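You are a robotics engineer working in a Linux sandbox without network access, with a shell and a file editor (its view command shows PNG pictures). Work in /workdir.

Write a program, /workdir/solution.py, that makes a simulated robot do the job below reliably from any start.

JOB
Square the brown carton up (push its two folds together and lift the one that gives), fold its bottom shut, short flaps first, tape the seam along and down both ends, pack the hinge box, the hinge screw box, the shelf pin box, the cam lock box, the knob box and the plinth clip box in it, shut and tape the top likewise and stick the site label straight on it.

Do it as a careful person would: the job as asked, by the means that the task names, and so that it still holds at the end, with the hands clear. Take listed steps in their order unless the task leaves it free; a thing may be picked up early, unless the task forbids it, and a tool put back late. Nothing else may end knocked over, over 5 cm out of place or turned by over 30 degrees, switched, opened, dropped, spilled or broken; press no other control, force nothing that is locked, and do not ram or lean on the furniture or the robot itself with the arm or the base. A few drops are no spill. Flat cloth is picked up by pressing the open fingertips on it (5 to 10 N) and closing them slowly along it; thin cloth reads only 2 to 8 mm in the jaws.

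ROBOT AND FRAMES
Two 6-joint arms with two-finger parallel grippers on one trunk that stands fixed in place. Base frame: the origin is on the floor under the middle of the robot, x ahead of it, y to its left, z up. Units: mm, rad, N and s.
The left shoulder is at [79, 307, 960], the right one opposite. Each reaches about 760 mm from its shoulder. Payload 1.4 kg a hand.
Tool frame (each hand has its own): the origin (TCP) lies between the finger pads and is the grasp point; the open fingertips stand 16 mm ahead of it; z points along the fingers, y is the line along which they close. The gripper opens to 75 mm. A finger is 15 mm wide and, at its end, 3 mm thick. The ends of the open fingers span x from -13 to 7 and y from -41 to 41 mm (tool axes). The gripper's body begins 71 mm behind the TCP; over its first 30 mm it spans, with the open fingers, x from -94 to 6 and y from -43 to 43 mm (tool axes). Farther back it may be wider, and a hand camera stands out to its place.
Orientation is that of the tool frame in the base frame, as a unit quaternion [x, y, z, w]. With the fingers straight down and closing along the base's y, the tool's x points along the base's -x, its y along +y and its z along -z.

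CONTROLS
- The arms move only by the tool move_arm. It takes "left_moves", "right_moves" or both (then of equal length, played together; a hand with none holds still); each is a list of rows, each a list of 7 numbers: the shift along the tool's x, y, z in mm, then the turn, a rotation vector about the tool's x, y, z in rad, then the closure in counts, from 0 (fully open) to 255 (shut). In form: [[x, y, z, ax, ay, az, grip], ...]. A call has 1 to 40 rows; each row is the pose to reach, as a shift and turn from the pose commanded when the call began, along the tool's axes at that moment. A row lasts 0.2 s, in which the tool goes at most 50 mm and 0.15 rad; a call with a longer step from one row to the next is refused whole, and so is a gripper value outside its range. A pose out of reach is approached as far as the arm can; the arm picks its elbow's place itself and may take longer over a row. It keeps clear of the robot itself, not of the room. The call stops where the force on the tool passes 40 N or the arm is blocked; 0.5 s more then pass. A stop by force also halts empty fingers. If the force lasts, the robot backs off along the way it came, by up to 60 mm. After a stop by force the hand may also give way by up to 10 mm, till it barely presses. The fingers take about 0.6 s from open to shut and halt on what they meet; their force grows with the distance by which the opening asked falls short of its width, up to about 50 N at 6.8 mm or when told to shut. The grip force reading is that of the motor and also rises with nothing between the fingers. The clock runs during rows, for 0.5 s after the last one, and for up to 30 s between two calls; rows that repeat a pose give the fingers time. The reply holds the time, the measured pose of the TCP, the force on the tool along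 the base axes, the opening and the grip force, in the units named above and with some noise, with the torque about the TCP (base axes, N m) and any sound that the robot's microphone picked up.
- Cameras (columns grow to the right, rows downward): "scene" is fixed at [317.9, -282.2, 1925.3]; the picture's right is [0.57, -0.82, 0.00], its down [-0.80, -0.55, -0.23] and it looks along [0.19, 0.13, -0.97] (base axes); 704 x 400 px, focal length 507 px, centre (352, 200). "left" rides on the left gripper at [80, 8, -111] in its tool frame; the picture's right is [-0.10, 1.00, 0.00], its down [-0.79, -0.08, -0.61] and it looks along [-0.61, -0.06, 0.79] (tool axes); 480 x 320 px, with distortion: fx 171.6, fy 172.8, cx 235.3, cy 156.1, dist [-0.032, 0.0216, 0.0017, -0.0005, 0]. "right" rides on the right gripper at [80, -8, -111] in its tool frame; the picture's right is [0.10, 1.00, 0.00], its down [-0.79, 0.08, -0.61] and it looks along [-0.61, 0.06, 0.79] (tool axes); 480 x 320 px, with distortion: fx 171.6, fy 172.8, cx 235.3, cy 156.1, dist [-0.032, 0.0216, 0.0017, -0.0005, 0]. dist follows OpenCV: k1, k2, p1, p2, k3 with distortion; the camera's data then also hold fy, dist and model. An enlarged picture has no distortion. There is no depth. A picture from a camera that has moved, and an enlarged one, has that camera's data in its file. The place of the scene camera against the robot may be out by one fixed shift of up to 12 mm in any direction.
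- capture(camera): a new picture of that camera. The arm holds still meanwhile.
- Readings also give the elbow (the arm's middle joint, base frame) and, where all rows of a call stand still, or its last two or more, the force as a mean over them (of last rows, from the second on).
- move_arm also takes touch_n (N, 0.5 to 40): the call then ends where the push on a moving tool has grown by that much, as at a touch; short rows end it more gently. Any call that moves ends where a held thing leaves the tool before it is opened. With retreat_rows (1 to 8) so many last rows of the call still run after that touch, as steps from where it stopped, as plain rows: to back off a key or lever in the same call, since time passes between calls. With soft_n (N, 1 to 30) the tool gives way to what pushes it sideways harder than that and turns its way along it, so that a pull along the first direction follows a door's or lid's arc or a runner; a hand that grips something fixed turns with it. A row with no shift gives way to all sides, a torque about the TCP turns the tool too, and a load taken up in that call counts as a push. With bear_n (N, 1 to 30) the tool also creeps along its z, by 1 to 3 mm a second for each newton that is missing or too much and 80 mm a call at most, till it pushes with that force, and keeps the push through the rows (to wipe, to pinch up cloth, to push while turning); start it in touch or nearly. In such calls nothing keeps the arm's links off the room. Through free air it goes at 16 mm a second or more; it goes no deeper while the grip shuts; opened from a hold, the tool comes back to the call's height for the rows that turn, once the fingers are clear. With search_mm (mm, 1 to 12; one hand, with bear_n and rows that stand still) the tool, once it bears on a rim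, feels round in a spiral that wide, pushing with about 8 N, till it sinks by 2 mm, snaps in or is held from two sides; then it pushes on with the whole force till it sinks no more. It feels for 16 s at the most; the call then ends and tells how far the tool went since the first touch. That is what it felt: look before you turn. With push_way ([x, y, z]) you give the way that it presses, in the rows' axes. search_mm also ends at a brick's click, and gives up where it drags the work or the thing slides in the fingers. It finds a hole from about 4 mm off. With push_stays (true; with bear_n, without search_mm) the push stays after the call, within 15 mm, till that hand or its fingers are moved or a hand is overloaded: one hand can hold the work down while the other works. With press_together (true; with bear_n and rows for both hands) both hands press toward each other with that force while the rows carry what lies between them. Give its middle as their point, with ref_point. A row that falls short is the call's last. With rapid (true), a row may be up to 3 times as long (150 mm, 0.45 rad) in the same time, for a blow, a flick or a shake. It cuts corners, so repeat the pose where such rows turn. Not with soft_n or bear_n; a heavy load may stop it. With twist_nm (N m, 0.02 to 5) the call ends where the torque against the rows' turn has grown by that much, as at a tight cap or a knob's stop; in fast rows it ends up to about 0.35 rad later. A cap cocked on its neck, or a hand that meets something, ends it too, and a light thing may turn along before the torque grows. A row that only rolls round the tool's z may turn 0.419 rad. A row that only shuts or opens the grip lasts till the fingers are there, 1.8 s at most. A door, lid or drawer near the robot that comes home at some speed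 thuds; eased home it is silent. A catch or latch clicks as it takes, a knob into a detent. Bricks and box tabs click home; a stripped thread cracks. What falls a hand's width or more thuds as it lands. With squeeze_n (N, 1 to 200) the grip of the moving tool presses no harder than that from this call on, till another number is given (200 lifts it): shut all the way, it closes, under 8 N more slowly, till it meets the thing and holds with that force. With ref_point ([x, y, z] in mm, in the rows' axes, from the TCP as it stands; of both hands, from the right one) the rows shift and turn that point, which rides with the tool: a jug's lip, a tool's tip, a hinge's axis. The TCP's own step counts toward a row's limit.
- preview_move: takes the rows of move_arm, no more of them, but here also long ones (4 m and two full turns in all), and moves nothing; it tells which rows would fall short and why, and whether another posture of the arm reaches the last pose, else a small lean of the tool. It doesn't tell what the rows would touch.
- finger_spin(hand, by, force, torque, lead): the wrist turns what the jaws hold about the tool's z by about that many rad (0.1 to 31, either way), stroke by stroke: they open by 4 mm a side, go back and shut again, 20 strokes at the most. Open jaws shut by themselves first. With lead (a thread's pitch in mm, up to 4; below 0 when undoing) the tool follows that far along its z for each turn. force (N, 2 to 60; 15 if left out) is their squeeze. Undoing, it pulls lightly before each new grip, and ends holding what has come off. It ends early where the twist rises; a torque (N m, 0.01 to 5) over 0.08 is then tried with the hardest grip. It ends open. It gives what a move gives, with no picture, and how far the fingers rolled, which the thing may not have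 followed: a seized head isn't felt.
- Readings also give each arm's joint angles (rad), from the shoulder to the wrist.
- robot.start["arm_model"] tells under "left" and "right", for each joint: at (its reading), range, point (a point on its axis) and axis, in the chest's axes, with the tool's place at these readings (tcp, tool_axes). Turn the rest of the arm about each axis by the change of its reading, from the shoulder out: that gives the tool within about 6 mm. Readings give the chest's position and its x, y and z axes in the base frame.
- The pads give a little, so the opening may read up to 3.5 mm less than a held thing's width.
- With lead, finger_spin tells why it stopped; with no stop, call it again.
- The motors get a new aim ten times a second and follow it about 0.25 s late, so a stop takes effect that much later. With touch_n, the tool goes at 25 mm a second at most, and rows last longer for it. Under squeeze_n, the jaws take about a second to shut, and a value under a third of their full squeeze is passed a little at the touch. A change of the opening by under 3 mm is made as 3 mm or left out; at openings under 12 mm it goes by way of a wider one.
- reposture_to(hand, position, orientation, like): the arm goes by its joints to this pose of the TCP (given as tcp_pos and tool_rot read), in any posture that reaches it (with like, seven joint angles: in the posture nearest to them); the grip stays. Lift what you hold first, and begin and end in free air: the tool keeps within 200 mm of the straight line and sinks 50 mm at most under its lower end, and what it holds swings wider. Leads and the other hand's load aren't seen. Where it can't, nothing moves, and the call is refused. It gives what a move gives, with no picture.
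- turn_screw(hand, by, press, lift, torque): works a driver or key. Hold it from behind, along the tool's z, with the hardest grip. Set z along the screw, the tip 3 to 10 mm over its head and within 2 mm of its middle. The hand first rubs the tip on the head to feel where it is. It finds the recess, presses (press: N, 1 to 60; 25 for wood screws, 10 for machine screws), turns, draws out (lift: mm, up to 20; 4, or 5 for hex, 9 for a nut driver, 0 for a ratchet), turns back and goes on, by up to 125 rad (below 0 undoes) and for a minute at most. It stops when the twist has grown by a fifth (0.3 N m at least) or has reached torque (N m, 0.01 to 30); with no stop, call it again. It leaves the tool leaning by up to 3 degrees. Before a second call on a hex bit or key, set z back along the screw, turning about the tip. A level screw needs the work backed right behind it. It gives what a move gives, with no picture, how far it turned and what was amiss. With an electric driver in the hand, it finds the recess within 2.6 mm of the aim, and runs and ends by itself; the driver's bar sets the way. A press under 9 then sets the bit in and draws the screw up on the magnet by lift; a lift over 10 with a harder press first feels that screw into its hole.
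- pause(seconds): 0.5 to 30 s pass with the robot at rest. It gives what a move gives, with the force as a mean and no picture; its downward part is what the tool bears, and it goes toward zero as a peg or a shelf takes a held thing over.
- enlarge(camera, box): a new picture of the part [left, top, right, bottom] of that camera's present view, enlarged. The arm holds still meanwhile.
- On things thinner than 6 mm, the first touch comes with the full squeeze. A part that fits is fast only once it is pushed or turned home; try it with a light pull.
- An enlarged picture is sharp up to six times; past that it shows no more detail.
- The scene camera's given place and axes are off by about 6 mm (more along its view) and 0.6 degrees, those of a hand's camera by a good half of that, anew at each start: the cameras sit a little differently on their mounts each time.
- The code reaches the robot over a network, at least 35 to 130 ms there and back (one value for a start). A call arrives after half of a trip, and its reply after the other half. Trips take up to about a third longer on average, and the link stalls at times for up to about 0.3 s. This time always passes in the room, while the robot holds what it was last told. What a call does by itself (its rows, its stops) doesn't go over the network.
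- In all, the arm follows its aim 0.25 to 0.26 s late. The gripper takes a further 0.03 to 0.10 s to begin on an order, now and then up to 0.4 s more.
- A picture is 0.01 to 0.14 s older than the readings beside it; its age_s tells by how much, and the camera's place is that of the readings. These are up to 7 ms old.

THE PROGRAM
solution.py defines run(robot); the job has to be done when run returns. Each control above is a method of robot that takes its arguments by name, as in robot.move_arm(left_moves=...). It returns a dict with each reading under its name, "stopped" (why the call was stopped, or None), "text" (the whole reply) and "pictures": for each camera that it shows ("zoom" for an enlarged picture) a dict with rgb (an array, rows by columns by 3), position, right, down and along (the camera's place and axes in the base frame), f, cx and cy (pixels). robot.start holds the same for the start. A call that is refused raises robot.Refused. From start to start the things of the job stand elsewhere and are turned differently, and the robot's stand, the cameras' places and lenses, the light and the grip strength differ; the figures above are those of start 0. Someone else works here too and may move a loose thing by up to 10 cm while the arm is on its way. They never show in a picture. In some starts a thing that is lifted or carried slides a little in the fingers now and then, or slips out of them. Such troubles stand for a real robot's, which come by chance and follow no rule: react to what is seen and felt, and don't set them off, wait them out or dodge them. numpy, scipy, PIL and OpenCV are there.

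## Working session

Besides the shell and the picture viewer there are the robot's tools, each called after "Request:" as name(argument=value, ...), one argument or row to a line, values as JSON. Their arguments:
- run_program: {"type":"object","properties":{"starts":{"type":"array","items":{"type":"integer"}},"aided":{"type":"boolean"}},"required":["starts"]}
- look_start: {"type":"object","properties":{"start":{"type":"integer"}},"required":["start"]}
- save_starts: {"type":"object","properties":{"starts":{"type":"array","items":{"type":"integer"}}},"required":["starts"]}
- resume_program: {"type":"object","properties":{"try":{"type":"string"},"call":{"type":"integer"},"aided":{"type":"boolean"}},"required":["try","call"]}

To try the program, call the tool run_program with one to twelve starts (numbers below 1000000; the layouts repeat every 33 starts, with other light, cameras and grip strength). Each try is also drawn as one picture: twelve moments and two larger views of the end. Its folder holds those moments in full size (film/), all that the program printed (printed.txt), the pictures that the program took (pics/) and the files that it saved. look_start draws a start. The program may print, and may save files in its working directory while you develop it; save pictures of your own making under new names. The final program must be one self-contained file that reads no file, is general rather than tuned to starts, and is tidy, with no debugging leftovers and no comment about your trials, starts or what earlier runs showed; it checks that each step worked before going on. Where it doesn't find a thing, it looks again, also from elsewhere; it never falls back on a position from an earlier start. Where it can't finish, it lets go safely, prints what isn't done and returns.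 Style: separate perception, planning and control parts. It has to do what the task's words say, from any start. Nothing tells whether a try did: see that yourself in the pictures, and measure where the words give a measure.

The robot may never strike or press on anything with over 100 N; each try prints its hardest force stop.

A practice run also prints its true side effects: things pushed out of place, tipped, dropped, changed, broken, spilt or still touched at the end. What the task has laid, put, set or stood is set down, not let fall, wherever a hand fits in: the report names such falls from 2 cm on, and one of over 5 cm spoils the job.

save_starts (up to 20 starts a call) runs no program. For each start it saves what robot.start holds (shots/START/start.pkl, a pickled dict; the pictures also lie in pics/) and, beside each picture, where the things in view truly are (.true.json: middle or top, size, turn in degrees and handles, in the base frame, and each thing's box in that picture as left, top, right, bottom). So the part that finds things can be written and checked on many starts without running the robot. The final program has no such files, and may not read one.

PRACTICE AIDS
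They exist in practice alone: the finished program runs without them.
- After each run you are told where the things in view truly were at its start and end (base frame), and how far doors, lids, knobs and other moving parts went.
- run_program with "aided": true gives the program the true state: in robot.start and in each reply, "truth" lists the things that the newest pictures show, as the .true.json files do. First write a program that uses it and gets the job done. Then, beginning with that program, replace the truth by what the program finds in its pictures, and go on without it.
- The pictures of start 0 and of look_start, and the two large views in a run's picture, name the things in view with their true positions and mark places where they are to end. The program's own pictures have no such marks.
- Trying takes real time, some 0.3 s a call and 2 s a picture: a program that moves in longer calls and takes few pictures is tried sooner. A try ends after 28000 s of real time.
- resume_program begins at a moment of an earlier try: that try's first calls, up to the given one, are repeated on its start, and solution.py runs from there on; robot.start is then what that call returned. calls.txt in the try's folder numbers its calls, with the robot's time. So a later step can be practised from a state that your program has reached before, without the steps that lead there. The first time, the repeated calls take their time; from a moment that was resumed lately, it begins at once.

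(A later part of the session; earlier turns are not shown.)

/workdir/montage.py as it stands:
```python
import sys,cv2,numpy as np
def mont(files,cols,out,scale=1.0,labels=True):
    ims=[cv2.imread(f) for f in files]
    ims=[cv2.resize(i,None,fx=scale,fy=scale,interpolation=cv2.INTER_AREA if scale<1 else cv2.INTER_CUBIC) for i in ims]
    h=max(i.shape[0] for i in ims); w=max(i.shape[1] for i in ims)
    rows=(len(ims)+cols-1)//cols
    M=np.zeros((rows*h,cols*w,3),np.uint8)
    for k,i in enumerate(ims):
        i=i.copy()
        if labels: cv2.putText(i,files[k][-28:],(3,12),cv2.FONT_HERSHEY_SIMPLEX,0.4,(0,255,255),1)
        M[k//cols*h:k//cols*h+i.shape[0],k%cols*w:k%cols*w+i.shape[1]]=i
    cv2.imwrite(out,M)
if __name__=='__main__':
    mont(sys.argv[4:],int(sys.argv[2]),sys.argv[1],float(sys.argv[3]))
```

```bash
cd /workdir/dev; cat m_rig.py n_lookout.py p_skills.py z_job.py
```

```text
# ======================================================================================
# Control: the robot's calls in terms of real poses in the base frame
# ======================================================================================

class Hand:
    """What one hand was told and what it reads."""

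    def __init__(self, side):
        self.side, self.arm = side, Arm(side)
        self.read = self.told = self.aim = self.gap = None
        self.opening, self.load, self.in_step, self.busy = OPEN, Load(), False, False

    @property
    def at(self):
        return self.arm.real(self.read)

    def push(self, part=TIP):
        """The force that a part of the hand exerts, judged by how far the soft arm is held off its aim."""
        return self.arm.push(self.read, self.told, part, self.load)

    def shape(self):
        """Balls that cover the hand and its load, in the tool frame."""
        return np.vstack([hand_balls(self.gap), self.load.balls])

    def balls(self):
        return arm_balls(self.arm, self.arm.joints(self.read) + self.arm.offsets, self.shape())


class Rig:
    """Turns paths of the hands into the robot's calls."""

    ROW_TIME = 0.2

    def __init__(self, robot):
        self.robot, self.heard = robot, []
        self.hands = {side: Hand(side) for side in SIDES}
        self.left, self.right = self.hands.values()
        self.note(robot.start)
        for hand in self.hands.values():
            hand.told = hand.aim = hand.read

    def note(self, reply):
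        for side, hand in self.hands.items():
            hand.read = Pose(reply[side + "_tcp_pos"], Rotation.from_quat(reply[side + "_tool_rot"]).as_matrix())
            hand.gap = reply[side + "_finger_gap"]
        for sounds in re.findall("heard: (.*)", reply["text"]):
            self.heard += sounds.split(", ")
        return reply

    def move(self, speed=200.0, spin=0.6, settle=0, left=None, right=None, **options):
        """Go through waypoints, each a step, a pose or an opening; False if it was stopped."""
        paths = {hand: self._waypoints(hand, path)
                 for hand, path in ((self.left, left), (self.right, right)) if path is not None}
        rows = self._rows(paths, speed, spin)
        for hand in rows:
            rows[hand] += rows[hand][-1:] * settle
            allowed = min(-0.03, hand.arm.room(hand.aim) - 0.01)
            if any(hand.arm.room(pose) < max(allowed, -0.5) for pose, _ in rows[hand]):
                raise Trouble(f"the {hand.side} hand cannot reach that far")
        while any(rows.values()):
            count = min(self._rows_in_one_call(hand, rows[hand]) for hand in rows)
            if not self._play({hand: rows[hand][:count] for hand in rows}, options):
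                return False
            rows = {hand: rows[hand][count:] for hand in rows}
        return True

    @staticmethod
    def _waypoints(hand, path):
        points = [(hand.aim, hand.opening)]
        for goal in path if isinstance(path, list) else [path]:
            aim, opening = points[-1]
            if isinstance(goal, (Pose, Step)):
                step = Step(goal) if isinstance(goal, Pose) else goal
                aim, goal = hand.arm.aim(step, hand.load), step.opening
            points.append((aim, opening if goal is None else goal))
        return points

    def _rows(self, paths, speed, spin):
        """Cut the hands' paths into rows of equal time, keeping the hands in step."""
        count = max(map(len, paths.values()))
        paths = {hand: path + path[-1:] * (count - len(path)) for hand, path in paths.items()}
        times = [0.0]
        for k in range(1, count):
            gaps = np.array([path[k - 1][0].gap(path[k][0]) for path in paths.values()])
            needed = (gaps / (speed, spin)).max() / self.ROW_TIME
            times.append(times[-1] + (needed if needed > 1e-6 else 1.0))
        rows = {hand: [] for hand in paths}
        for place in np.interp(np.linspace(0, times[-1], math.ceil(times[-1]) + 1)[1:], times, range(count)):
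            k = max(1, math.ceil(place - 1e-9))
            for hand, path in paths.items():
                rows[hand].append((path[k - 1][0].toward(path[k][0], place - k + 1), path[k][1]))
        return rows

    @staticmethod
    def _rows_in_one_call(hand, rows):
        for count, (pose, _) in enumerate(rows[:40]):
            if hand.aim.gap(pose)[1] > 2.0:
                return count
        return min(40, len(rows))

    def _play(self, rows, options):
        told = {hand: [hand.arm.reading(pose) for pose, _ in steps] for hand, steps in rows.items()}
        moves = {}
        for hand, steps in rows.items():
            shifts = [hand.told.inv() @ pose for pose in told[hand]]
            moves[hand.side + "_moves"] = [[*shift.p.tolist(), *rotvec(shift.R).tolist(), self._closure(opening)]
                                           for shift, (_, opening) in zip(shifts, steps)]
        try:
            reply = self.note(self.robot.move_arm(**moves, **options))
        except self.robot.Refused as refusal:
            raise Trouble(f"a move was refused: {refusal}") from refusal
        news = " ".join(line for line in reply["text"].split("\n") if re.search("^stopped in|out of reach", line))
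        last_row = re.search(r"row (\d+)", news)
        for hand, steps in rows.items():
            last = min(int(last_row[1]), len(steps)) - 1 if last_row else -1
            (hand.aim, hand.opening), hand.told = steps[last], told[hand][last]
        if not (reply["stopped"] or news):
            return True
        for hand in [self.hands[side] for side in re.findall("(left|right) hand", news)] or rows:
            hand.told, hand.aim, hand.in_step = hand.read, hand.at, False
        return False

    @staticmethod
    def _closure(opening):
        return round(255 * (1 - min(max(opening / OPEN, 0), 1)))

    def travel(self, hand, step, blocks, speed=220.0):
        """Go through free air to a step, round the blocks and the other arm."""
        opening = hand.opening if step.opening is None else step.opening
        shape = hand.shape() if opening == hand.opening else np.vstack([hand.shape(), hand_balls(opening)])
        obstacles = Obstacles(blocks, self.hands[other(hand.side)].balls())
        for margin in (22.0, 35.0):
            way = plan_way(hand.arm, hand.at, step.pose, shape, obstacles, margin)
            if way is None:
                raise Trouble(f"there is no free way for the {hand.side} hand")
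            if self.move(speed, **{hand.side: [Step(pose, opening) for pose in way]}):
                return self.get_in_step(hand)
        raise Trouble(f"the {hand.side} hand was stopped on its way")

    def get_in_step(self, hand):
        """After a stop the robot's own aim is only roughly known; a move by the joints sets it anew."""
        if not hand.in_step:
            with contextlib.suppress(self.robot.Refused):
                self.note(self.robot.reposture_to(hand=hand.side, position=hand.told.p.tolist(),
                                                  orientation=Rotation.from_matrix(hand.told.R).as_quat().tolist()))
                hand.in_step = True


# ======================================================================================
# Control: looking
# ======================================================================================

class Lookout:
    """Takes the pictures and keeps the world up to date with them."""

    ASIDE = {"left": (75, -15, 115, 65, 0, 0), "right": (-100, -15, 115, 65, 0, 0)}
    SURVEY_POSTURES = {
        "left": ((-5, 10, 100, 10, -45, 105), (-60, 0, 145, 15, 50, 100), (-10, -10, 90, 75, 0, 15),
                 (-30, 10, 70, 80, -20, -15), (-35, -10, 100, 55, -20, -55), (-50, 10, 105, 15, 5, -100),
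                 (-15, 10, 130, -15, -50, -95), (20, 0, 120, 80, -50, -105)),
        "right": ((-70, 10, 115, 55, 60, 95), (-25, -10, 145, 65, 65, 85), (-5, 10, 135, -30, 70, 100),
                  (55, -10, 130, 20, -15, 65), (15, 10, 100, 45, 0, -10), (75, -5, 145, 75, -65, -55),
                  (55, 10, 90, 70, -20, -105), (-5, -5, 125, -15, 60, -85))}
    ANY_YAW, SLIGHT_YAW = np.arange(0, 180, 15) * DEG, np.arange(-48, 49, 8) * DEG

    def __init__(self, rig, world):
        self.rig, self.world, self.drift, self.whites = rig, world, Pose(), {}
        self.wide = {camera: View(picture, camera) for camera, picture in rig.robot.start["pictures"].items()}
        self.seats = {side: hand.read.inv() @ self.wide[side].told for side, hand in rig.hands.items()}

    def whole(self, camera):
        """The camera's whole view as it is placed now, without a new picture."""
        wide = self.wide[camera]
        wide.pose = self.rig.hands[camera].at @ self.seats[camera] if camera in SIDES else self.drift @ wide.told
        return wide

    def view(self, camera, points=None):
        """A new picture of the part of a camera's view that holds these points."""
        wide, hand = self.whole(camera), self.rig.hands.get(camera)
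        box = (0, 0, *wide.size) if points is None else wide.box_round(points)
        reply = self.rig.robot.enlarge(camera=camera, box=[int(value) for value in box])
        view = View(reply["pictures"]["zoom"], camera, hand and hand.read)
        view.pose = hand.arm.camera(hand.read, view.told)[0] if hand else self.drift @ view.told
        view.white = self.whites.get(camera, view.white)
        for each in self.rig.hands.values():
            parts = arm_parts(each.arm, each.arm.joints(each.read) + each.arm.offsets, each.at, each.gap)
            view.hide(parts[:3] if each is hand else parts + [placed(each.at, each.load.balls)])
        return view

    def region(self, centre, half, height):
        return cuboid((-half[0], -half[1], 0), (*half, height)) + centre

    def step_aside(self, hand):
        self.rig.travel(hand, Step(hand.arm.chain(vec(*self.ASIDE[hand.side]) * DEG)[1]), self.world.blocks())

    def shows(self, camera, point):
        wide = self.whole(camera)
        return (wide.pose.inv() @ point)[2] > 60 and np.all(np.abs(wide.project(point) / wide.size - 0.5) < 0.5)

    def views_of(self, points):
        """New pictures of these points from each camera that has them in view."""
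        return [self.view(camera, points) for camera in self.wide if self.shows(camera, points.mean(0))]

    def find(self, thing):
        """Locate a thing anew: where it was, then farther round, then with the hands looking from elsewhere."""
        corners, place = thing.corners(), thing.place
        near, far = (cuboid(corners.min(0) - (reach, reach, 0), corners.max(0) + (reach, reach, 0)) for reach in (30, 140))
        if thing.locate(self.views_of(near), place.p, (25, 25), place.yaw + vec(0, -6, 6) * DEG):
            return
        for stage in range(3):
            for hand in self.rig.hands.values():
                if stage and not hand.busy:
                    self.look_from_elsewhere(hand, corners.mean(0), stage)
            if thing.locate(self.views_of(far), place.p, (140, 140), place.yaw + thing.turns):
                return
        raise Trouble(f"the {thing.name} is not to be seen")

    def look_from_elsewhere(self, hand, point, stage):
        glance = Glance(Pose(point), side=hand.side, camera=self.seats[hand.side], distance=200 + 80 * stage)
        blocks = self.world.blocks()
        glance = glance.suited({hand.side: hand.arm}, Obstacles(blocks, self.rig.hands[other(hand.side)].balls()))
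        if glance.ease > 0.2:
            self.rig.travel(hand, Step(glance.outline()[0].pose), blocks)

    def searches(self):
        """For each thing, the middle and half size of the part of the table to search, and its yaws."""
        world, z = self.world, self.world.height
        searches = {box: (vec(480, 140, z), (290, 300), self.ANY_YAW) for box in world.boxes}
        searches[world.carton] = (vec(460, -280, z), (200, 220), self.SLIGHT_YAW)
        searches[world.gun] = (vec(500, -610, z), (220, 200), self.SLIGHT_YAW)
        searches[world.label] = (vec(620, 60, z), (180, 220), self.SLIGHT_YAW)
        searches[world.card] = (vec(700, -220, z), (250, 250), self.SLIGHT_YAW / 2)
        return searches

    def survey(self):
        """Look at the table from above and from both hands, calibrate, and locate everything."""
        rig, world = self.rig, self.world
        for hand in (rig.right, rig.left):
            self.step_aside(hand)
        self.whites["scene"] = table_colour([self.view("scene")], world.height)
        overviews = [self.view("scene", self.region((x, y, world.height), half, 60))
                     for x, y, half in ((480, 140, (270, 270)), (480, -400, (280, 370)), (740, -220, (260, 400)))]
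        close = {side: self.tour(hand) for side, hand in rig.hands.items()}
        self.make_out(overviews + close["left"] + close["right"])
        for hand in rig.hands.values():
            hand.aim = hand.arm.real(hand.told)
        world.surveyed = True

    def tour(self, hand):
        """Pictures of the table from a hand in a round of postures."""
        views = []
        for posture in self.SURVEY_POSTURES[hand.side]:
            self.rig.travel(hand, Step(hand.arm.chain(vec(*posture) * DEG)[1]), self.world.blocks())
            self.rig.note(self.rig.robot.pause(seconds=0.5))
            views.append(self.view(hand.side))
        self.step_aside(hand)
        self.whites[hand.side] = table_colour(views, self.world.height)
        for view in views:
            view.white = self.whites[hand.side]
        return views

    def make_out(self, views):
        """Calibrate on the plainest things, find the others, and calibrate again on all of them."""
        world, searches = self.world, self.searches()
        arms = {side: hand.arm for side, hand in self.rig.hands.items()}
        dark_box, *bright_boxes = world.boxes
        plainest = [thing for thing in (world.carton, *bright_boxes) if thing.spot(views, *searches[thing])]
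        first = Calibration(arms, views, plainest)
        first.solve((75, 20))
        world.height = first.height
        for thing in (world.carton, world.gun, world.label, *world.boxes):
            if thing is dark_box:
                dark_box.lookalikes = [world.label.place @ cuboid(*Label.FEEDER)]
            if not thing.spot(views, *self.searches()[thing]):
                raise Trouble(f"the {thing.name} is nowhere to be seen")
        final = Calibration(arms, views, [world.carton, world.gun, world.label, *world.boxes], first)
        if min(final.solve((25,)).values()) < 5:
            raise Trouble("the cameras do not agree on what lies on the table")
        self.drift, world.height = final.drift, final.height
        world.card.spot(views, *self.searches()[world.card])
        world.edge = table_edge(views, world.height, world.things())


# ======================================================================================
# Control: the steps of the job
# ======================================================================================

class Skill:
    """What all steps of the job have in common."""

    def __init__(self, job):
        self.job, self.rig, self.world, self.eyes, self.planner = job, job.rig, job.world, job.eyes, job.planner
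        self.carton, self.gun, self.left, self.right = job.world.carton, job.world.gun, job.rig.left, job.rig.right

    def begin(self, manoeuvre):
        log('plan', dm(manoeuvre))  # dev
        if manoeuvre.ease < 0:
            raise Trouble(f"the {manoeuvre.side} hand has no room for its work")
        self.rig.travel(self.rig.hands[manoeuvre.side], manoeuvre.outline()[0], self.world.blocks())
        return manoeuvre

    def approach(self, thing, *manoeuvres):
        """Go to where the manoeuvres begin, look at the thing once more and shift them to match."""
        before = thing.place
        for manoeuvre in manoeuvres:
            self.begin(manoeuvre)
        stood = [hand.aim for hand in self.rig.hands.values()]
        self.eyes.find(thing)
        shift, angle = before.gap(thing.place)
        if shift > 12 or angle > 6 * DEG or stood != [hand.aim for hand in self.rig.hands.values()]:
            raise Trouble(f"the {thing.name} is not where it was")
        return [each.varied(frame=thing.place @ before.inv() @ each.frame) for each in manoeuvres]

    def look_at_carton(self, spread=1.0, flaps=3.0, **expected):
        """Locate the carton, whose spread and flaps may differ by so many degrees from what is expected."""
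        vars(self.carton).update(expected, doubt=np.append(spread, np.broadcast_to(flaps, 4)) * DEG)
        self.eyes.find(self.carton)
        self.carton.doubt = np.minimum(self.carton.doubt, 3 * DEG)
        carton_truth()  # dev

    def carry(self, carry, width, load, squeeze):
        """From the beginning of a carrying manoeuvre: take hold of the thing and lift it."""
        hand = self.rig.hands[carry.side]
        self.rig.move(120, settle=1, **{hand.side: [carry.at(carry.frame, up, carry.opening) for up in (40, 0)]})
        self.rig.move(settle=4, squeeze_n=squeeze, **{hand.side: SHUT})
        if abs(hand.gap - width) > 6:
            self.rig.move(**{hand.side: [OPEN] * 3 + [carry.at(carry.frame, carry.rise, OPEN)]})
            raise Trouble("the fingers did not close on it as they should")
        hand.load = load


class Squarer(Skill):
    """Opens the flat carton into a square tube."""

    def square(self):
        if self.carton.spread < Carton.STILL_FLAT:
            self.make_room()
        for furthest in (143, 149, 155):
            anchor, fork, _ = self.planner.squaring()
            fork, anchor = self.approach(self.carton, fork, anchor)
            self.rig.move(80, left=anchor.landing(), right=fork.entry())
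            if self.carton.spread < Carton.STILL_FLAT:
                self.pop(anchor, fork)
            self.overbend(anchor, fork, furthest)
            self.look_at_carton(spread=15)
            if self.carton.spread > 82 * DEG:
                return
        raise Trouble("the carton springs back")

    def make_room(self):
        gun_place, carton_place = self.planner.making_room()
        if gun_place:
            self.job.taper.lay_gun(gun_place)
        if carton_place:
            left, right = self.approach(self.carton, *self.planner.sliding(carton_place))
            for rows in (((0, 0), (0, 0, 6)), ((0, 0, 6, 1.7), (1, 0, 6, 1.7), (1, 0, 6)), ((1, 0), (1, 50))):
                self.rig.move(60, left=[left.at(*row) for row in rows], right=[right.at(*row) for row in rows])
            self.look_at_carton()

    def bend(self, anchor, fork, spreads, **state):
        pushes = [max(0.0, fork.force(spread)[0] - 1.5) for spread in spreads]
        self.rig.move(80, settle=2, left=[anchor.at(0, 0, push, 8, **state) for push in pushes],
                      right=[fork.on(spread, shifted=state.get("shifted", 0), down=1) for spread in spreads])

    def pop(self, anchor, fork):
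        """Push the two folds together, harder each time, and lift the right one till it gives."""
        for height, push in ((9.0, 17), (8.0, 22), (10.0, 26)):
            _, y, z = self.meet_fold(fork, height)
            self.rig.move(60, left=anchor.at(0, 0, 7, 9), right=fork.at(y, z, 9))
            flat = self.span()
            self.rig.move(60, settle=5, left=[anchor.at(0, 0, each - 1, 10) for each in (9, push)],
                          right=[fork.at(y, z + 24, each, 0.5 - each / 18) for each in (9, push)])
            st('pop'); peek()  # dev
            self.bend(anchor, fork, (20, 30, 40))
            st('40'); peek(); log('   span', flat, flat - self.span())  # dev
            if 13 < flat - self.span() < 40:
                vars(self.carton).update(vars(self.carton.opened(40 * DEG, 0)))
                return
            self.rig.move(80, left=anchor.at(0, 0, 0, 8), right=[fork.at(-288, 40), fork.at(-308, 30)])
            self.rig.move(80, left=anchor.landing()[1:])
        raise Trouble("the carton does not open")

    def span(self):
        return np.linalg.norm(self.right.at @ Fork.PAD_END - self.left.at @ TIP_CORNER)

    def meet_fold(self, fork, height):
        """Feel for the table, then bring the fingertip against the fold at this height; returns where it is."""
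        def tip_after(*points):
            self.rig.move(40, settle=2, right=[fork.at(*point) for point in points])
            return fork.frame.inv() @ self.right.at @ Fork.PAD_END

        wanted = tip_after((-306, 8), (-306, -5))[2] + height
        aimed = 2 * wanted - tip_after((-306, wanted), (-297, wanted))[2]
        return tip_after((-280, aimed))

    def overbend(self, anchor, fork, furthest):
        """Bend the walls well past square, since they spring back."""
        spread = max(75.0, self.carton.spread / DEG)
        self.bend(anchor, fork, np.linspace(self.carton.spread / DEG, spread, 5))
        st('75'); peek()  # dev
        vars(self.carton).update(vars(self.carton.opened(88 * DEG, fork.shift)))
        self.rig.move(60, left=anchor.shifting(), right=[fork.on(spread, 0.8, share) for share in (0, 0, 0.8, 1, 1)])
        st('shift'); peek()  # dev
        self.bend(anchor, fork, (90, 100, 108), shifted=1, clear=1)
        st('108'); peek()  # dev
        self.rig.move(150, left=[anchor.at(0, 0, 0, 5, 1, 1), *anchor.leaving()], right=fork.on(108, 0.4, 1, down=6))
        self.rig.move(80, settle=8, right=[fork.on(each, 0.4, 1, down=3) for each in np.linspace(115, furthest, 4)])
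        st('over'); peek()  # dev
        self.rig.move(80, right=[fork.on(each, 0, 1, off) for each, off in ((135, 0), (120, 0), (105, 2), (90, 8), (85, 50))])


class Turner(Skill):
    """Stands the carton up and lays it down."""

    def stand_up(self):
        plan, = self.approach(self.carton, self.planner.standing_up(self.carton))
        self.rig.move(100, right=plan.entry() + plan.hooking())
        self.rig.move(20, settle=4, squeeze_n=25, right=plan.pinch())
        st('pinch', ['right']); peek()  # dev
        if not 1.5 < self.right.gap < 7:
            self.rig.move(100, right=[40.0, *plan.hooking()[::-1], *plan.entry()[::-1]])
            raise Trouble("the fingers missed the flap")
        self.rig.move(120, settle=3, right=plan.carrying())
        st('hang', ['right']); peek()  # dev
        self.rig.move(60, right=plan.tipping())
        st('tipped', ['right']); peek()  # dev
        self.rig.move(80, right=[40.0, plan.leaving()])
        self.look_at_carton(8, 10, lying=False, place=plan.goal.stepped((Carton.HALF_WIDTH, 0, 0)))


class Taper(Skill):
    """Handles the tape gun."""

    HANDLE_WIDTH = 22.0

    def lay_gun(self, goal):
        carry, = self.approach(self.gun, self.planner.carrying_gun(goal))
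        self.gun.taken_from = self.gun.home
        self.carry(carry, self.HANDLE_WIDTH, Gun.load(carry.held()), 200)
        self.rig.move(80, settle=2, right=[carry.at(place, up, SHUT) for place, up in ((carry.frame, 18), (goal, 18), (goal, 0))])
        st('laid', ['right'])  # dev
        self.right.load = Load()
        self.rig.move(right=[carry.at(goal, 0, SHUT), *[carry.opening] * 3, carry.at(goal, carry.rise, carry.opening)])
        self.gun.place = goal
        self.eyes.find(self.gun)


class Job:
    def __init__(self, robot):
        self.rig, self.world = Rig(robot), World()
        self.eyes = Lookout(self.rig, self.world)
        self.planner = Planner({side: hand.arm for side, hand in self.rig.hands.items()}, self.world)
        self.equip()

    def equip(self):
        self.squarer, self.turner, self.taper = Squarer(self), Turner(self), Taper(self)
```

```bash
cd /workdir/dev; cat devtools.py build.py exp/a.py exp/b.py l.sh m.sh dry.py ed.py off.py
```

```text
# ---------------- development aids (not part of the final program) ----------------
import pickle, json, time, sys, io, zlib
np.set_printoptions(precision=1, suppress=True, linewidth=170)
_LOG = []; DRY = False; STRICT = False; _G = globals()
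def log(*a):
    _LOG.append(' '.join(f'{x:.2f}' if isinstance(x, float) else str(x) for x in a))
    with open('log.txt', 'w') as f: f.write('\n'.join(_LOG) + '\n')
def I(v): return ','.join(str(int(round(x))) for x in v)

class Spy:
    def __init__(self, robot, n0=0):
        self._r = robot; self.n = n0; self.Refused = robot.Refused; self.start = robot.start
        self.truth = {t['name']: t for t in robot.start.get('truth', [])}; self.fresh = list(self.truth); self.clock = 0
    def __getattr__(self, name):
        f = getattr(self._r, name)
        def call(**k):
            r = f(**k); self.n += 1
            self.clock = r.get('clock', self.clock)
            if r.get('truth'):
                self.truth.update({t['name']: t for t in r['truth']}); self.fresh = [t['name'] for t in r['truth']]
            extra = [l for l in r['text'].split('\n') if not l.startswith(('clock', 'left_', 'right_', 'chest', 'taken', 'left joints', 'right joints', 'stops so far'))]
            if extra and name not in ('enlarge',): log('   !!', self.n, ' | '.join(extra).replace('; the commanded pose is now the measured one','').replace(', approached as far as the arm can',''))
            if r.get('stopped') and STRICT: raise RuntimeError(r['stopped'])
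            return r
        return call

class _P(pickle.Pickler):
    def persistent_id(self, o):
        if isinstance(o, type) and _G.get(o.__name__) is o and o.__name__ != 'Rotation': return o.__name__
        if isinstance(o, Spy): return 'ROBOT'
def dumps(o):
    b = io.BytesIO(); _P(b).dump(o); return zlib.compress(b.getvalue(), 3)
def loads(b, robot=None):
    class U(pickle.Unpickler):
        def persistent_load(self, k): return robot if k == 'ROBOT' else _G[k]
    return U(io.BytesIO(zlib.decompress(b))).load()

def checkpoint(job, name):
    job.rig.note(job.rig.robot.pause(seconds=0.5))
    for v in job.eyes.wide.values(): v.rgb = None
    with open(f'cp_{name}.pkl', 'wb') as f: f.write(dumps((job.rig.robot.n, job)))
    log('== checkpoint', name, 'call', job.rig.robot.n, f't{job.rig.robot.clock:.0f}')

def begin(robot):
    spy = Spy(robot)
    if not RESUME: job = Job(spy)
    else: spy.n, job = loads(RESUME, spy); job.equip()
    _G['JOB'] = job
    return job

def st(tag, sides=SIDES):
    rig = JOB.rig
    log(f'[{rig.robot.n}] {tag}', *[f'| {s[0]} tip {I(h.at @ TIP)} lag {I(h.at.p - h.aim.p)} push {I(h.push())} g{h.gap:.1f}' for s, h in rig.hands.items() if s in sides])

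def zoom(centre, radius, camera='scene'):
    v = JOB.eyes.whole(camera); c = np.array(centre, float)
    return JOB.eyes.view(camera, [c + v.pose.R[:, 1] * radius, c - v.pose.R[:, 1] * radius])

def carton_truth():
    r = JOB.rig.robot; T = r.truth; out = []
    for n in sorted(r.fresh):
        t = T[n]
        if n == 'brown carton': out.append(f"carton {I(t['centre'])} yaw {t['yaw']} tilt {t['tilt']}")
        elif 'carton' in n and 'now' in t and (abs(t['now']) > 1.5): out.append(''.join(w[0] for w in n.split()[2:]) + f" {t['now']:.0f}")
    if out: log('    truth:', ', '.join(out))

def why(P, m, *touched, balls=None):
    arm = P.arms[m.side]; w = P.world; worst = (9, '')
    groups = {'table': w.blocks()[:1], 'stand': list(w.STAND), **{t.name[:6]: t.blocks() for t in w.things() if t.name not in [x.name for x in touched]}}
    for k, s in enumerate(m.outline()):
        r = arm.room(s.pose); q = arm.joints(s.pose)
        worst = min(worst, (r / 12 / DEG, f'step{k} joints {None if q is None else I(q / DEG)}'))
        if q is None: continue
        worst = min(worst, (arm.room(arm.aim(s, m.load())) / 6 / DEG, f'step{k} aim'))
        B = arm_balls(arm, q, np.vstack([hand_balls(s.opening), m.load().balls])); want = wanted_gaps(B)
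        for n, b in groups.items():
            g = Obstacles(b).gaps(B); i = np.argmin(g / want); worst = min(worst, (g[i] / want[i], f'step{k} ball{i} {n} {g[i]:.0f}mm'))
        if balls is not None:
            g = Obstacles(w.STAND[:1], balls).gaps(B); i = np.argmin(g / want); worst = min(worst, (g[i] / want[i] + 1e-6, f'step{k} ball{i} balls {g[i]:.0f}mm'))
    return worst[1]
def dm(m): return type(m).__name__ + '(' + ' '.join(f'{getattr(m, k)}' for k in m.choices) + f') {m.ease:.2f}'

PEEK = True; SAVE = True
def peek(centre=None, radius=230):
    if PEEK and not DRY:
        c = JOB.world.carton; v = zoom(c.place.p + (0, 0, 100) if centre is None else centre, radius); carton_truth()
        cv2.imwrite(f'peek_{JOB.rig.robot.n:04d}.jpg', v.rgb[..., ::-1])
def overlay(v,things=(),scale=1.0,hid=True):
    im=v.rgb[...,::-1].copy()
    if hid: im[v.hidden>0.5]=(im[v.hidden>0.5]*0.7+np.array([70,0,70])).clip(0,255)
    for t in things:
        if t.place:
            for s in t.solids():
                p=v.project(t.place@s)
                if np.abs(p).max()<5000: cv2.polylines(im,[cv2.convexHull((p*8).round().astype(np.int32))],True,(0,255,0),1,cv2.LINE_AA,3)
    return cv2.resize(im,None,fx=scale,fy=scale,interpolation=cv2.INTER_AREA)
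def seen(t, was, views, last, fits):
    extra = f' spread {t.spread / DEG:.0f} flaps {I(t.flaps / DEG)}' if isinstance(t, Carton) else ''
    text = f'  saw {t.name} by {"".join(v.camera[0] for v in views)} {last} ' + (f'at {I(t.place.p[:2])}/{t.place.yaw / DEG:.0f} moved {I(t.place.p[:2] - was.p[:2])}/{(t.place.yaw - was.yaw) / DEG:.1f}{extra}' if fits else 'FAILED')
    if 'JOB' not in _G: return print(text)
    n = JOB.rig.robot.n; log(f'[{n}]' + text)
    if SAVE:
        cv2.imwrite(f'saw_{n:04d}.jpg', np.hstack([overlay(v, [t], 320 / v.size[1]) for v in views]))
        slim = [copy.copy(v) for v in views]
        for v in slim: vars(v).pop('tone', None)
        open(f'saw_{n:04d}.pkl', 'wb').write(dumps((t.supposed(place=was), slim)))
def stages(robot, *names):
    job = begin(robot)
    try:
        for name in names:
            eval('job.' + name); checkpoint(job, re.sub(r'\W', '', name.split('.')[-1]))
    except Trouble as e: log('TROUBLE', e)
import sys,glob
# usage: build.py exp.py [checkpoint.pkl]   |  build.py final
parts=sorted(glob.glob('/workdir/dev/[a-z]_*.py'))
src=''.join(open(p).read() for p in parts)
if sys.argv[1]=='final':
    src=''.join(l for l in src.splitlines(True) if not l.rstrip().endswith('# dev'))
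else:
    src+=open('/workdir/dev/devtools.py').read()+'\nRESUME = %r\n'%(open(sys.argv[2],'rb').read() if len(sys.argv)>2 else None)+open(sys.argv[1]).read()
compile(src,'solution.py','exec')
open('/workdir/solution.py','w').write(src)
def run(robot): stages(robot,'eyes.survey()','squarer.square()','turner.stand_up()')
def run(robot):
    job=begin(robot); S=job.squarer; rig=job.rig; R=rig.right
    anchor,fork,_=job.planner.squaring(); fork,anchor=S.approach(S.carton,fork,anchor)
    def ang():
        rig.robot.capture(camera='scene'); T=rig.robot.truth
        n=[n for n in rig.robot.fresh if n.endswith('wall')][0]
        return T[n]['now'] if 'back' not in n else round(180-T[n]['now'],1)
    rig.move(80,left=[anchor.at(5,10),anchor.at(4,3),anchor.at(0,2),anchor.at(0,0,down=8)])
    for op,h in ((75,7),(75,8.5),(75,10),(75,11.5),(0,6),(0,7.5),(0,9),(0,10.5),(75,13)):
        part=vec(7,-op/2,16)
        def H(y,z,f=0,up=0): return fork.step(facing((fork.along-7,y,z),0,fork.pitch,0,14,part),op,vec(0,f,up),part)
        tip=lambda: fork.frame.inv()@(R.at@part)
        rig.move(40,settle=2,right=[H(-308,20),H(-308,10),H(-308,-4)]); z0=tip()[2]
        rig.move(40,settle=2,right=H(-303,z0+h)); e=tip()[2]-z0-h
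        rig.move(30,settle=2,right=H(-282,z0+h-e)); _,y,z=tip(); out=[]
        rig.move(60,left=anchor.at(0,0,7,8),right=H(y,z,9))
        for f in (9,13,18,24):
            rig.move(60,settle=5,left=anchor.at(0,0,f-2,8),right=H(y,z+22,f,0.5-f*22/410))
            a=ang(); out.append(f'{f}N:{a} ({I(tip()[1:])})')
            if a>4 or tip()[1]>y+25: break
        log(op,h,'z0',z0,'e',e,'met',y,z-z0,*out)
        rig.move(200,settle=3,left=[anchor.at(0,0,3,8),anchor.at(0,0,0,8)],right=[H(y,z+3,3),H(y-25,15)])
        rig.move(80,left=[anchor.at(0,2),anchor.at(-3,2),anchor.at(0,0,down=8)])
#!/bin/bash
cd /workdir; N=$(ls -d runs/* | tail -1 | cut -d_ -f1); for R in ${N}_*; do echo "## $R"; grep -v "${1:-^$}" $R/log.txt | tail -${2:-200} | cut -c1-210; tail -4 $R/printed.txt; done
#!/bin/bash
# m.sh start pattern [cols] [scale] [run]
cd /workdir; R=$(ls -d runs/${5:-*}_start$1 | tail -1); python3 montage.py /tmp/m.png ${3:-4} ${4:-0.5} $(eval ls $R/$2)
# dry.py: run /workdir/solution.py against an ideal robot (no physics)
import pickle,sys,os,numpy as np
os.chdir('/tmp'); G={}; import re; src=open('/workdir/solution.py').read(); i=src.index('    def approach(self, thing'); src=src[:i]+re.sub(r'if [^\n]*\.gap [^\n]*:','if 0:',src[i:]); src=src.replace('if 13 < flat - self.span() < 40','if 1'); exec(compile(src,'/workdir/solution.py','exec'),G)
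Pose,Rotation,SIDES=G['Pose'],G['Rotation'],G['SIDES']
class Fake:
    class Refused(Exception): pass
    def __init__(s):
        s.start=pickle.load(open(f'/workdir/shots/{sys.argv[1] if len(sys.argv)>1 else 7}/start.pkl','rb')); s.pics=s.start['pictures']; s.clock=0
        s.P={h:Pose(s.start[h+'_tcp_pos'],Rotation.from_quat(s.start[h+'_tool_rot']).as_matrix()) for h in SIDES}; s.g={h:0 for h in SIDES}
        if G['RESUME']:
            H=G['loads'](G['RESUME'])[1].rig.hands; s.P={h:H[h].told for h in SIDES}; s.g={h:255-H[h].opening*3.4 for h in SIDES}
        s.start.update(s.r())
    def r(s):
        d=dict(stopped=None,text='clock',clock=s.clock)
        for h in SIDES: d.update({h+'_tcp_pos':s.P[h].p,h+'_tool_rot':Rotation.from_matrix(s.P[h].R).as_quat(),h+'_contact_force':[0,0,0],h+'_moment':[0,0,0],h+'_finger_gap':75*(1-s.g[h]/255)})
        return d
    def move_arm(s,**k):
        for h in SIDES:
            if h+'_moves' in k:
                P=[Pose()]+[Pose(r[:3],G['spun'](r[3:6])) for r in k[h+'_moves']]; g=np.max([a.gap(b) for a,b in zip(P,P[1:])],0); assert g[0]<50 and g[1]<.15,g
                r=k[h+'_moves'][-1]; s.P[h]=s.P[h]@P[-1]; s.g[h]=r[6]; n=len(k[h+'_moves'])
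        s.clock+=n*.2+.6; return s.r()
    def reposture_to(s,hand,position,orientation): s.P[hand]=Pose(position,Rotation.from_quat(orientation).as_matrix()); return s.r()
    def pause(s,seconds): return s.r()
    def capture(s,camera): return dict(pictures=s.pics,text='clock')
    def enlarge(s,camera,box): return dict(pictures={'zoom':s.pics[camera]},text='clock')
G['DRY']=True
def survey(s):
    w=G['loads'](open('/workdir/dev/layouts.pkl','rb').read())[int(sys.argv[1])]
    for a,b in zip((s.world.carton,s.world.gun,s.world.label,s.world.card,*s.world.boxes),(w.carton,w.gun,w.label,w.card,*w.boxes)): a.place=b.place
    s.world.edge=round(w.edge/50-.3)*50
    for h in (s.rig.right,s.rig.left): s.step_aside(h)
    s.world.surveyed=True
G['Lookout'].survey=survey; G['Lookout'].find=lambda *a,**k: None
G['log']=lambda *a: print(*[f'{x:.2f}' if isinstance(x,float) else x for x in a]) if str(a[0]).strip().startswith(('??','plan','TROUBLE')) else None
f=Fake(); G['run'](f); print('dry ok',round(f.clock),'s')
class F:
    def __init__(s,n): s.n='/workdir/dev/'+n; s.s=open(s.n).read()
    def __enter__(s): return s
    def __exit__(s,t,*a):
        if t is None: open(s.n,'w').write(s.s)
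    def sub(s,a,b,new):
        i=s.s.index(a); j=s.s.index(b,i) if b else len(s.s); s.s=s.s[:i]+new+s.s[j:]
    def rep(s,a,b,n=1):
        assert s.s.count(a)>=1 and (n==0 or s.s.count(a)==n),(s.s.count(a),a); s.s=s.s.replace(a,b)
# offline helpers
import glob,json,pickle,os,sys,time
for _p in sorted(glob.glob('/workdir/dev/[a-z]_*.py')): exec(compile(open(_p).read(),_p,'exec'))
np.set_printoptions(precision=1, suppress=True, linewidth=170)
def I(v): return ','.join(str(int(round(x))) for x in v)
def load(path):
    j=json.load(open(path[:-4]+'.json')); j['rgb']=cv2.imread(path)[...,::-1]
    return View(j)
def rect(v,frame,ur,vr,res,grid=10):
    """picture of the frame's xy plane: x to the right, y down"""
    us=np.arange(ur[0],ur[1],res);vs=np.arange(vr[0],vr[1],res)
    U,V=np.meshgrid(us,vs); px=v.project(frame@np.stack([U,V,U*0],-1)).astype('f4')
    im=cv2.remap(v.rgb[...,::-1].copy(),px[...,0],px[...,1],cv2.INTER_CUBIC)
    if grid:
      for u in range(int(math.ceil(ur[0]/grid))*grid,int(ur[1]),grid):
        for w in range(int(math.ceil(vr[0]/grid))*grid,int(vr[1]),grid):
            c=(int(round((u-ur[0])/res)),int(round((w-vr[0])/res)))
            big=u%(5*grid)==0 and w%(5*grid)==0
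            cv2.circle(im,c,2 if big else 1,(0,0,255) if big else (255,80,0),-1)
            if big: cv2.putText(im,f'{u},{w}',(c[0]+2,c[1]-3),0,0.35,(0,200,0),1)
    return im
def stack(ims,cols):
    h=max(i.shape[0] for i in ims); w=max(i.shape[1] for i in ims)
    M=np.zeros((-(-len(ims)//cols)*h,cols*w,3),np.uint8)
    for k,i in enumerate(ims): M[k//cols*h:k//cols*h+i.shape[0],k%cols*w:k%cols*w+i.shape[1]]=i
    return M
def truth(s):
    T={}
    for c in ('left','right','scene'): T.update({t['name']:t for t in json.load(open(f'/workdir/shots/{s}/pics/000_{c}.true.json'))['things']})
    return T
def flat_truth(s):
    T=truth(s)
    if 'brown carton' in T: t=T['brown carton']; return Pose.flat(*t['centre'][:2],740,(t['yaw']+90)*DEG)
    for n,off in (('back wall',170),('left wall',-35)):
        if 'brown carton '+n in T:
            t=T['brown carton '+n]; a=t['axis']; return Pose.flat(*t['centre'][:2],740,math.atan2(-a[1],-a[0])).stepped((0,off,0))
    t=T['brown carton inside']; return Pose.flat(*t['top'][:2],740,(t['yaw']+90)*DEG).stepped((45,0,0))
exec(compile(open('/workdir/dev/devtools.py').read(),'devtools','exec'))
if 'Job' not in globals():
    class Job: pass
def views(s,run='051'): return loads(open(f'/workdir/runs/{run}_start{s}/views.pkl','rb').read())
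```

```bash
cd /workdir/dev_old/exp; ls; cat e9.py e8.py
```

```text
e1.py
e2.py
e3.py
e4.py
e5.py
e6.py
e6b.py
e7.py
e8.py
e9.py
f1.py
f2.py
f3.py
f4.py
f5.py
g1.py
g2.py
g3.py
g4.py
h1.py
k1.py
lib1.py
lib2.py
lib3.py
lib4.py
def run(robot):
    rig,X=begin(robot); C=X['C']
    def H(s,y,z,f=0,up=0):
        sg=1 if s=='right' else -1
        P=tipat(C@(-20,y,z+z0[s]),C.R@turn(EX,sg*lean[s]*DEG)@hand((0,0,0),0,90,0).R)
        return pushing(s,P,C.R@vec(0,f*sg,up),C@(-20,y,z))
    tip=lambda s: C.inv()@(rig.at[s]@TIP)-EZ*z0[s]
    def ang():
        rig.capture('scene'); T=rig.robot.truth
        n=[n for n in rig.robot.fresh if n.endswith('wall')][0]
        return T[n]['now'] if 'back' not in n else round(180-T[n]['now'],1)
    for ll,gl,rl,hr in ((20,0,14,4),(20,0,14,6),(20,0,6,8),(45,0,14,8),(20,0,14,10),(20,0,14,11.5)):
        lean=dict(left=ll,right=rl); z0=dict(left=0,right=0)
        rig.move(left=(H('left',150,40),int(255-gl*3.4)),right=H('right',-305,40),speed=100)
        rig.move(left=[H('left',146,15),H('left',146,4),H('left',118,3),H('left',128,3),H('left',128,-2)],right=[H('right',-305,15),H('right',-305,15),H('right',-305,-3)],speed=40,settle=2)
        z0={s:tip(s)[2] for s in SIDES}; log(ll,rig.gap['left'],rl,hr,'z0',*z0.values())
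        rig.move(left=H('left',128,0,0,-8),right=H('right',-303,hr),speed=40,settle=2); e=tip('right')[2]-hr
        rig.move(right=H('right',-255,hr-e),speed=30,settle=2); yl,yr,zr=tip('left')[1],tip('right')[1],tip('right')[2]; log('  met',tip('left'),tip('right'),e)
        rig.move(left=H('left',yl,0,7,-8),right=H('right',yr,zr,9,0),speed=60)
        out=[]
        for f in (9,12,15,19):
            h=22
            rig.move(left=H('left',yl,0,f-2,-8),right=H('right',yr,zr+h,f,0.5-f*h/410),speed=60,settle=5)
            a=ang(); out.append(f'{f}N:{a} ({I(tip("left")[1:])} {I(tip("right")[1:])})')
            if a>4 or tip('right')[1]>yr+25: break
        log('  ',*out)
        rig.move(left=[H('left',yl,0,3,-6),H('left',yl,0,0,-4)],right=[H('right',yr,zr+3,3),H('right',yr-25,15)],speed=200,settle=3)
import itertools
def turn_over(rig,B,K0,K1,a,b,look,f=9):
    """K0,K1: flat frames at the walls' centre before/after; a: height before, b: height after"""
    def Kp(t,up=10):
        P=K0.toward(K1,t); P.p[2]=740+a*math.cos(t*math.pi/2)+b*math.sin(t*math.pi/2)+up
        return Pose(P.p,P.R@turn(EY,t*math.pi/2))
    path=[Kp(0,0)]+[Kp(t) for t in (.25,.5,.75)]+[Kp(1,0)]
    size=(272,230,178) if a<100 else (178,230,272)
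    def pose(s,par,K,off=0):
        sg=1 if s=='left' else -1; W=K.stepped((0,(124+off)*sg,0))
        if s=='right': return wallgrip(W,sg,par[0],par[1],-1)
        return tipat(W.p,wallgrip(W,sg,par[0],par[1],1).R@turn(EZ,par[2]*DEG))
    par={}
    for s,opts in (('right',itertools.product(range(-10,50,5),(35,40,45))),('left',itertools.product(range(0,70,10),(30,45),range(-180,180,30)))):
        par[s],e=choose(s,list(opts),lambda o:[pose(s,o,k) for k in path],hand_balls(0 if s=='left' else 70)[8:],[B+[Block(k,size)] for k in path]); log('plan',s,e,par[s])
    def G(s,K,off=0,f=0):
        sg=1 if s=='left' else -1
        return pushing(s,pose(s,par[s],K,off),-sg*f*K.R[:,1],K@(0,124*sg,0))
    def both(L,**k): return rig.move(**{s:[G(s,*x) for x in L] for s in SIDES},**k)
    BB=B+[Block(path[0],vec(*size)+(0,40,0))]
    rig.travel('left',G('left',path[0],40),BB,SHUT); rig.travel('right',G('right',path[0],40),BB,17)
    both([(path[0],14),(path[0],-4),(path[0],0,f)],speed=40,settle=2); look('sq')
    both([(Kp(t),0,f) for t in np.linspace(0,.5,6)],speed=100,spin=.5,settle=2); look('half')
    both([(Kp(t),0,f) for t in np.linspace(.5,1,6)],speed=100,spin=.5,settle=2); look('up')
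    both([(Kp(1,-4),0,f)],speed=40,settle=2)
    both([(Kp(1,-4),0,0),(Kp(1,-4),40)],speed=80); look('free')
    BB=B+[Block(path[-1],vec(*size)+(0,40,0))]
    rig.travel('left',hand((330,200,1000),0,70),BB); rig.travel('right',hand((330,-560,1000),-45,70),BB); look('away')
def run(robot):
    rig,X=begin(robot); C=Pose.flat(410,-119,740,-1*DEG)
    B=world7()+[Block(Pose((440,-525,769)),(330,125,58))]
    def look(tag): st(rig,tag); zoom(rig,(410,-200,860),220); carton_truth(rig)
    def L(C,y,z,lean=45): return tipat(C@(0,y,z),C.R@turn(EX,-lean*DEG)@hand((0,0,0),0,80,0).R)
    def arc(C,a,lean=20,r=155,gap=0):
        y,z=-120-r*math.cos(a*DEG)-5*math.sin(a*DEG),4+r*math.sin(a*DEG)-5*math.cos(a*DEG)
        return (tipat(C@(0,y,z),C.R@turn(EX,lean*DEG)@hand((0,0,0),0,85,0).R).stepped((0,gap/2,0)),int(255-gap*3.4))
    rig.move(left=[L(C,140,30),L(C,128,10)],right=[arc(C,50)[0].moved((0,0,90)),arc(C,50)],speed=100)
    rig.move(right=[arc(C,a) for a in range(50,91,10)],speed=80)
    C=C.stepped((0,-50,0))
    rig.move(left=L(C,128,10),right=arc(C,90),speed=60)
    rig.move(right=[arc(C,90,gap=g) for g in (25,50,75)]+[arc(C,100,12,150,75),arc(C,108,10,149,75)],speed=50); look('fork')
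    rig.move(left=[L(C,190,60),L(C,300,170)])
    rig.move(right=[arc(C,a,10,np.interp(a,(108,143),(149,140)),75) for a in (115,125,135,143)],speed=80,settle=8); look('over')
    rig.move(right=[arc(C,a,10,r,75) for a,r in ((135,145),(120,152),(100,160),(85,165),(85,200))],speed=80); look('back')
    C,a=tube(rig)
    checkpoint(rig,'sq2',C=C)
    turn_over(rig,B,C.stepped((0,-85*math.cos(a),0)),Pose.flat(390,-219,0,-18*DEG),89,136,look)
    checkpoint(rig,'stand')
```

```bash
cd /workdir; dev/l.sh '^$' 30; dev/m.sh 7 'peek_*.jpg' 3 0.6
```

```text
## runs/054_start0
== checkpoint survey call 63 t105
plan Fork(64) 1.00
plan Anchor(55 22) 0.97
[68]  saw carton by srl [0.69, 0.8, 0.8, 0.8] at 545,-352/-0 moved -1,0/0.1 spread 3 flaps 0,0,0,0
[74] pop | l tip 512,-146,744 lag 56,65,9 push 0,-15,-9 g0.0 | r tip 508,-501,788 lag 24,-103,-5 push 0,16,-1 g75.0
    truth: carton 548,-262,742 yaw -92.0 tilt 0, bw 170, lw 10
[76] 40 | l tip 515,-140,742 lag 34,-4,43 push 0,-4,-8 g0.0 | r tip 511,-493,843 lag 12,-53,3 push 0,8,0 g75.0
    truth: bw 170, lw 10
   span 397.85 -1.82
[84] pop | l tip 510,-148,743 lag 65,96,-17 push 0,-20,-9 g0.0 | r tip 510,-497,791 lag 36,-132,-9 push 0,22,-2 g75.0
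    truth: carton 533,-260,742 yaw -89.0 tilt 0, bw 168, lw 12
[86] 40 | l tip 513,-139,740 lag 32,-4,41 push 0,-4,-8 g0.0 | r tip 510,-493,842 lag 12,-53,2 push 0,8,0 g75.0
    truth: carton 533,-257,757 yaw -89.0 tilt 7, bw 168, lw 12
   span 398.25 -1.56
[94] pop | l tip 508,-149,744 lag 75,119,-39 push 0,-24,-9 g0.0 | r tip 508,-494,795 lag 42,-152,-14 push 1,26,-4 g75.0
    truth: carton 532,-260,742 yaw -90.0 tilt 0, bw 167, lw 13
[96] 40 | l tip 510,-140,739 lag 30,-5,40 push 1,-4,-8 g0.0 | r tip 511,-493,843 lag 13,-53,3 push 0,8,-1 g75.0
    truth: bw 168, lw 12
   span 397.21 -2.13
TROUBLE the carton does not open
## runs/054_start7
== checkpoint survey call 63 t106
plan Fork(64) 1.00
plan Anchor(85 22) 0.86
[68]  saw carton by srl [0.71, 0.9, 0.9, 0.9] at 411,-201/-0 moved 0,0/-0.0 spread 2 flaps 0,0,0,0
[74] pop | l tip 416,9,743 lag 4,61,-5 push 1,-16,-10 g0.0 | r tip 403,-353,786 lag 29,-76,-11 push 1,17,-1 g75.3
    truth: carton 410,-111,742 yaw -91.0 tilt 0, bw 170, lw 10
[76] 40 | l tip 417,13,742 lag 8,7,19 push 0,-5,-9 g0.0 | r tip 406,-346,845 lag 11,-45,0 push 1,9,-2 g74.9
    truth: carton 410,-110,760 yaw -91.0 tilt 9, bw 170, lw 10
   span 404.50 -1.13
[84] pop | l tip 416,7,743 lag 5,84,-22 push 0,-21,-10 g0.0 | r tip 404,-350,788 lag 43,-98,-16 push 1,22,-2 g75.3
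    truth: carton 408,-111,742 yaw -92.0 tilt 0, bw 170, lw 10
[86] 40 | l tip 417,13,741 lag 8,7,19 push 0,-5,-9 g0.0 | r tip 409,-345,845 lag 14,-43,0 push 0,9,-1 g74.9
    truth: carton 409,-110,757 yaw -92.0 tilt 7, bw 167, lw 13
   span 405.00 0.78
[94] pop | l tip 416,6,744 lag 7,102,-35 push 1,-25,-10 g0.0 | r tip 403,-349,790 lag 52,-112,-23 push 1,26,-3 g75.3
    truth: carton 406,-111,742 yaw -93.0 tilt 0, bw 169, lw 11
[96] 40 | l tip 417,12,742 lag 8,7,19 push 0,-5,-9 g0.0 | r tip 410,-345,844 lag 15,-44,-1 push 0,9,0 g74.9
    truth: carton 407,-111,756 yaw -93.0 tilt 7, bw 167, lw 13
   span 404.85 0.53
TROUBLE the carton does not open
```

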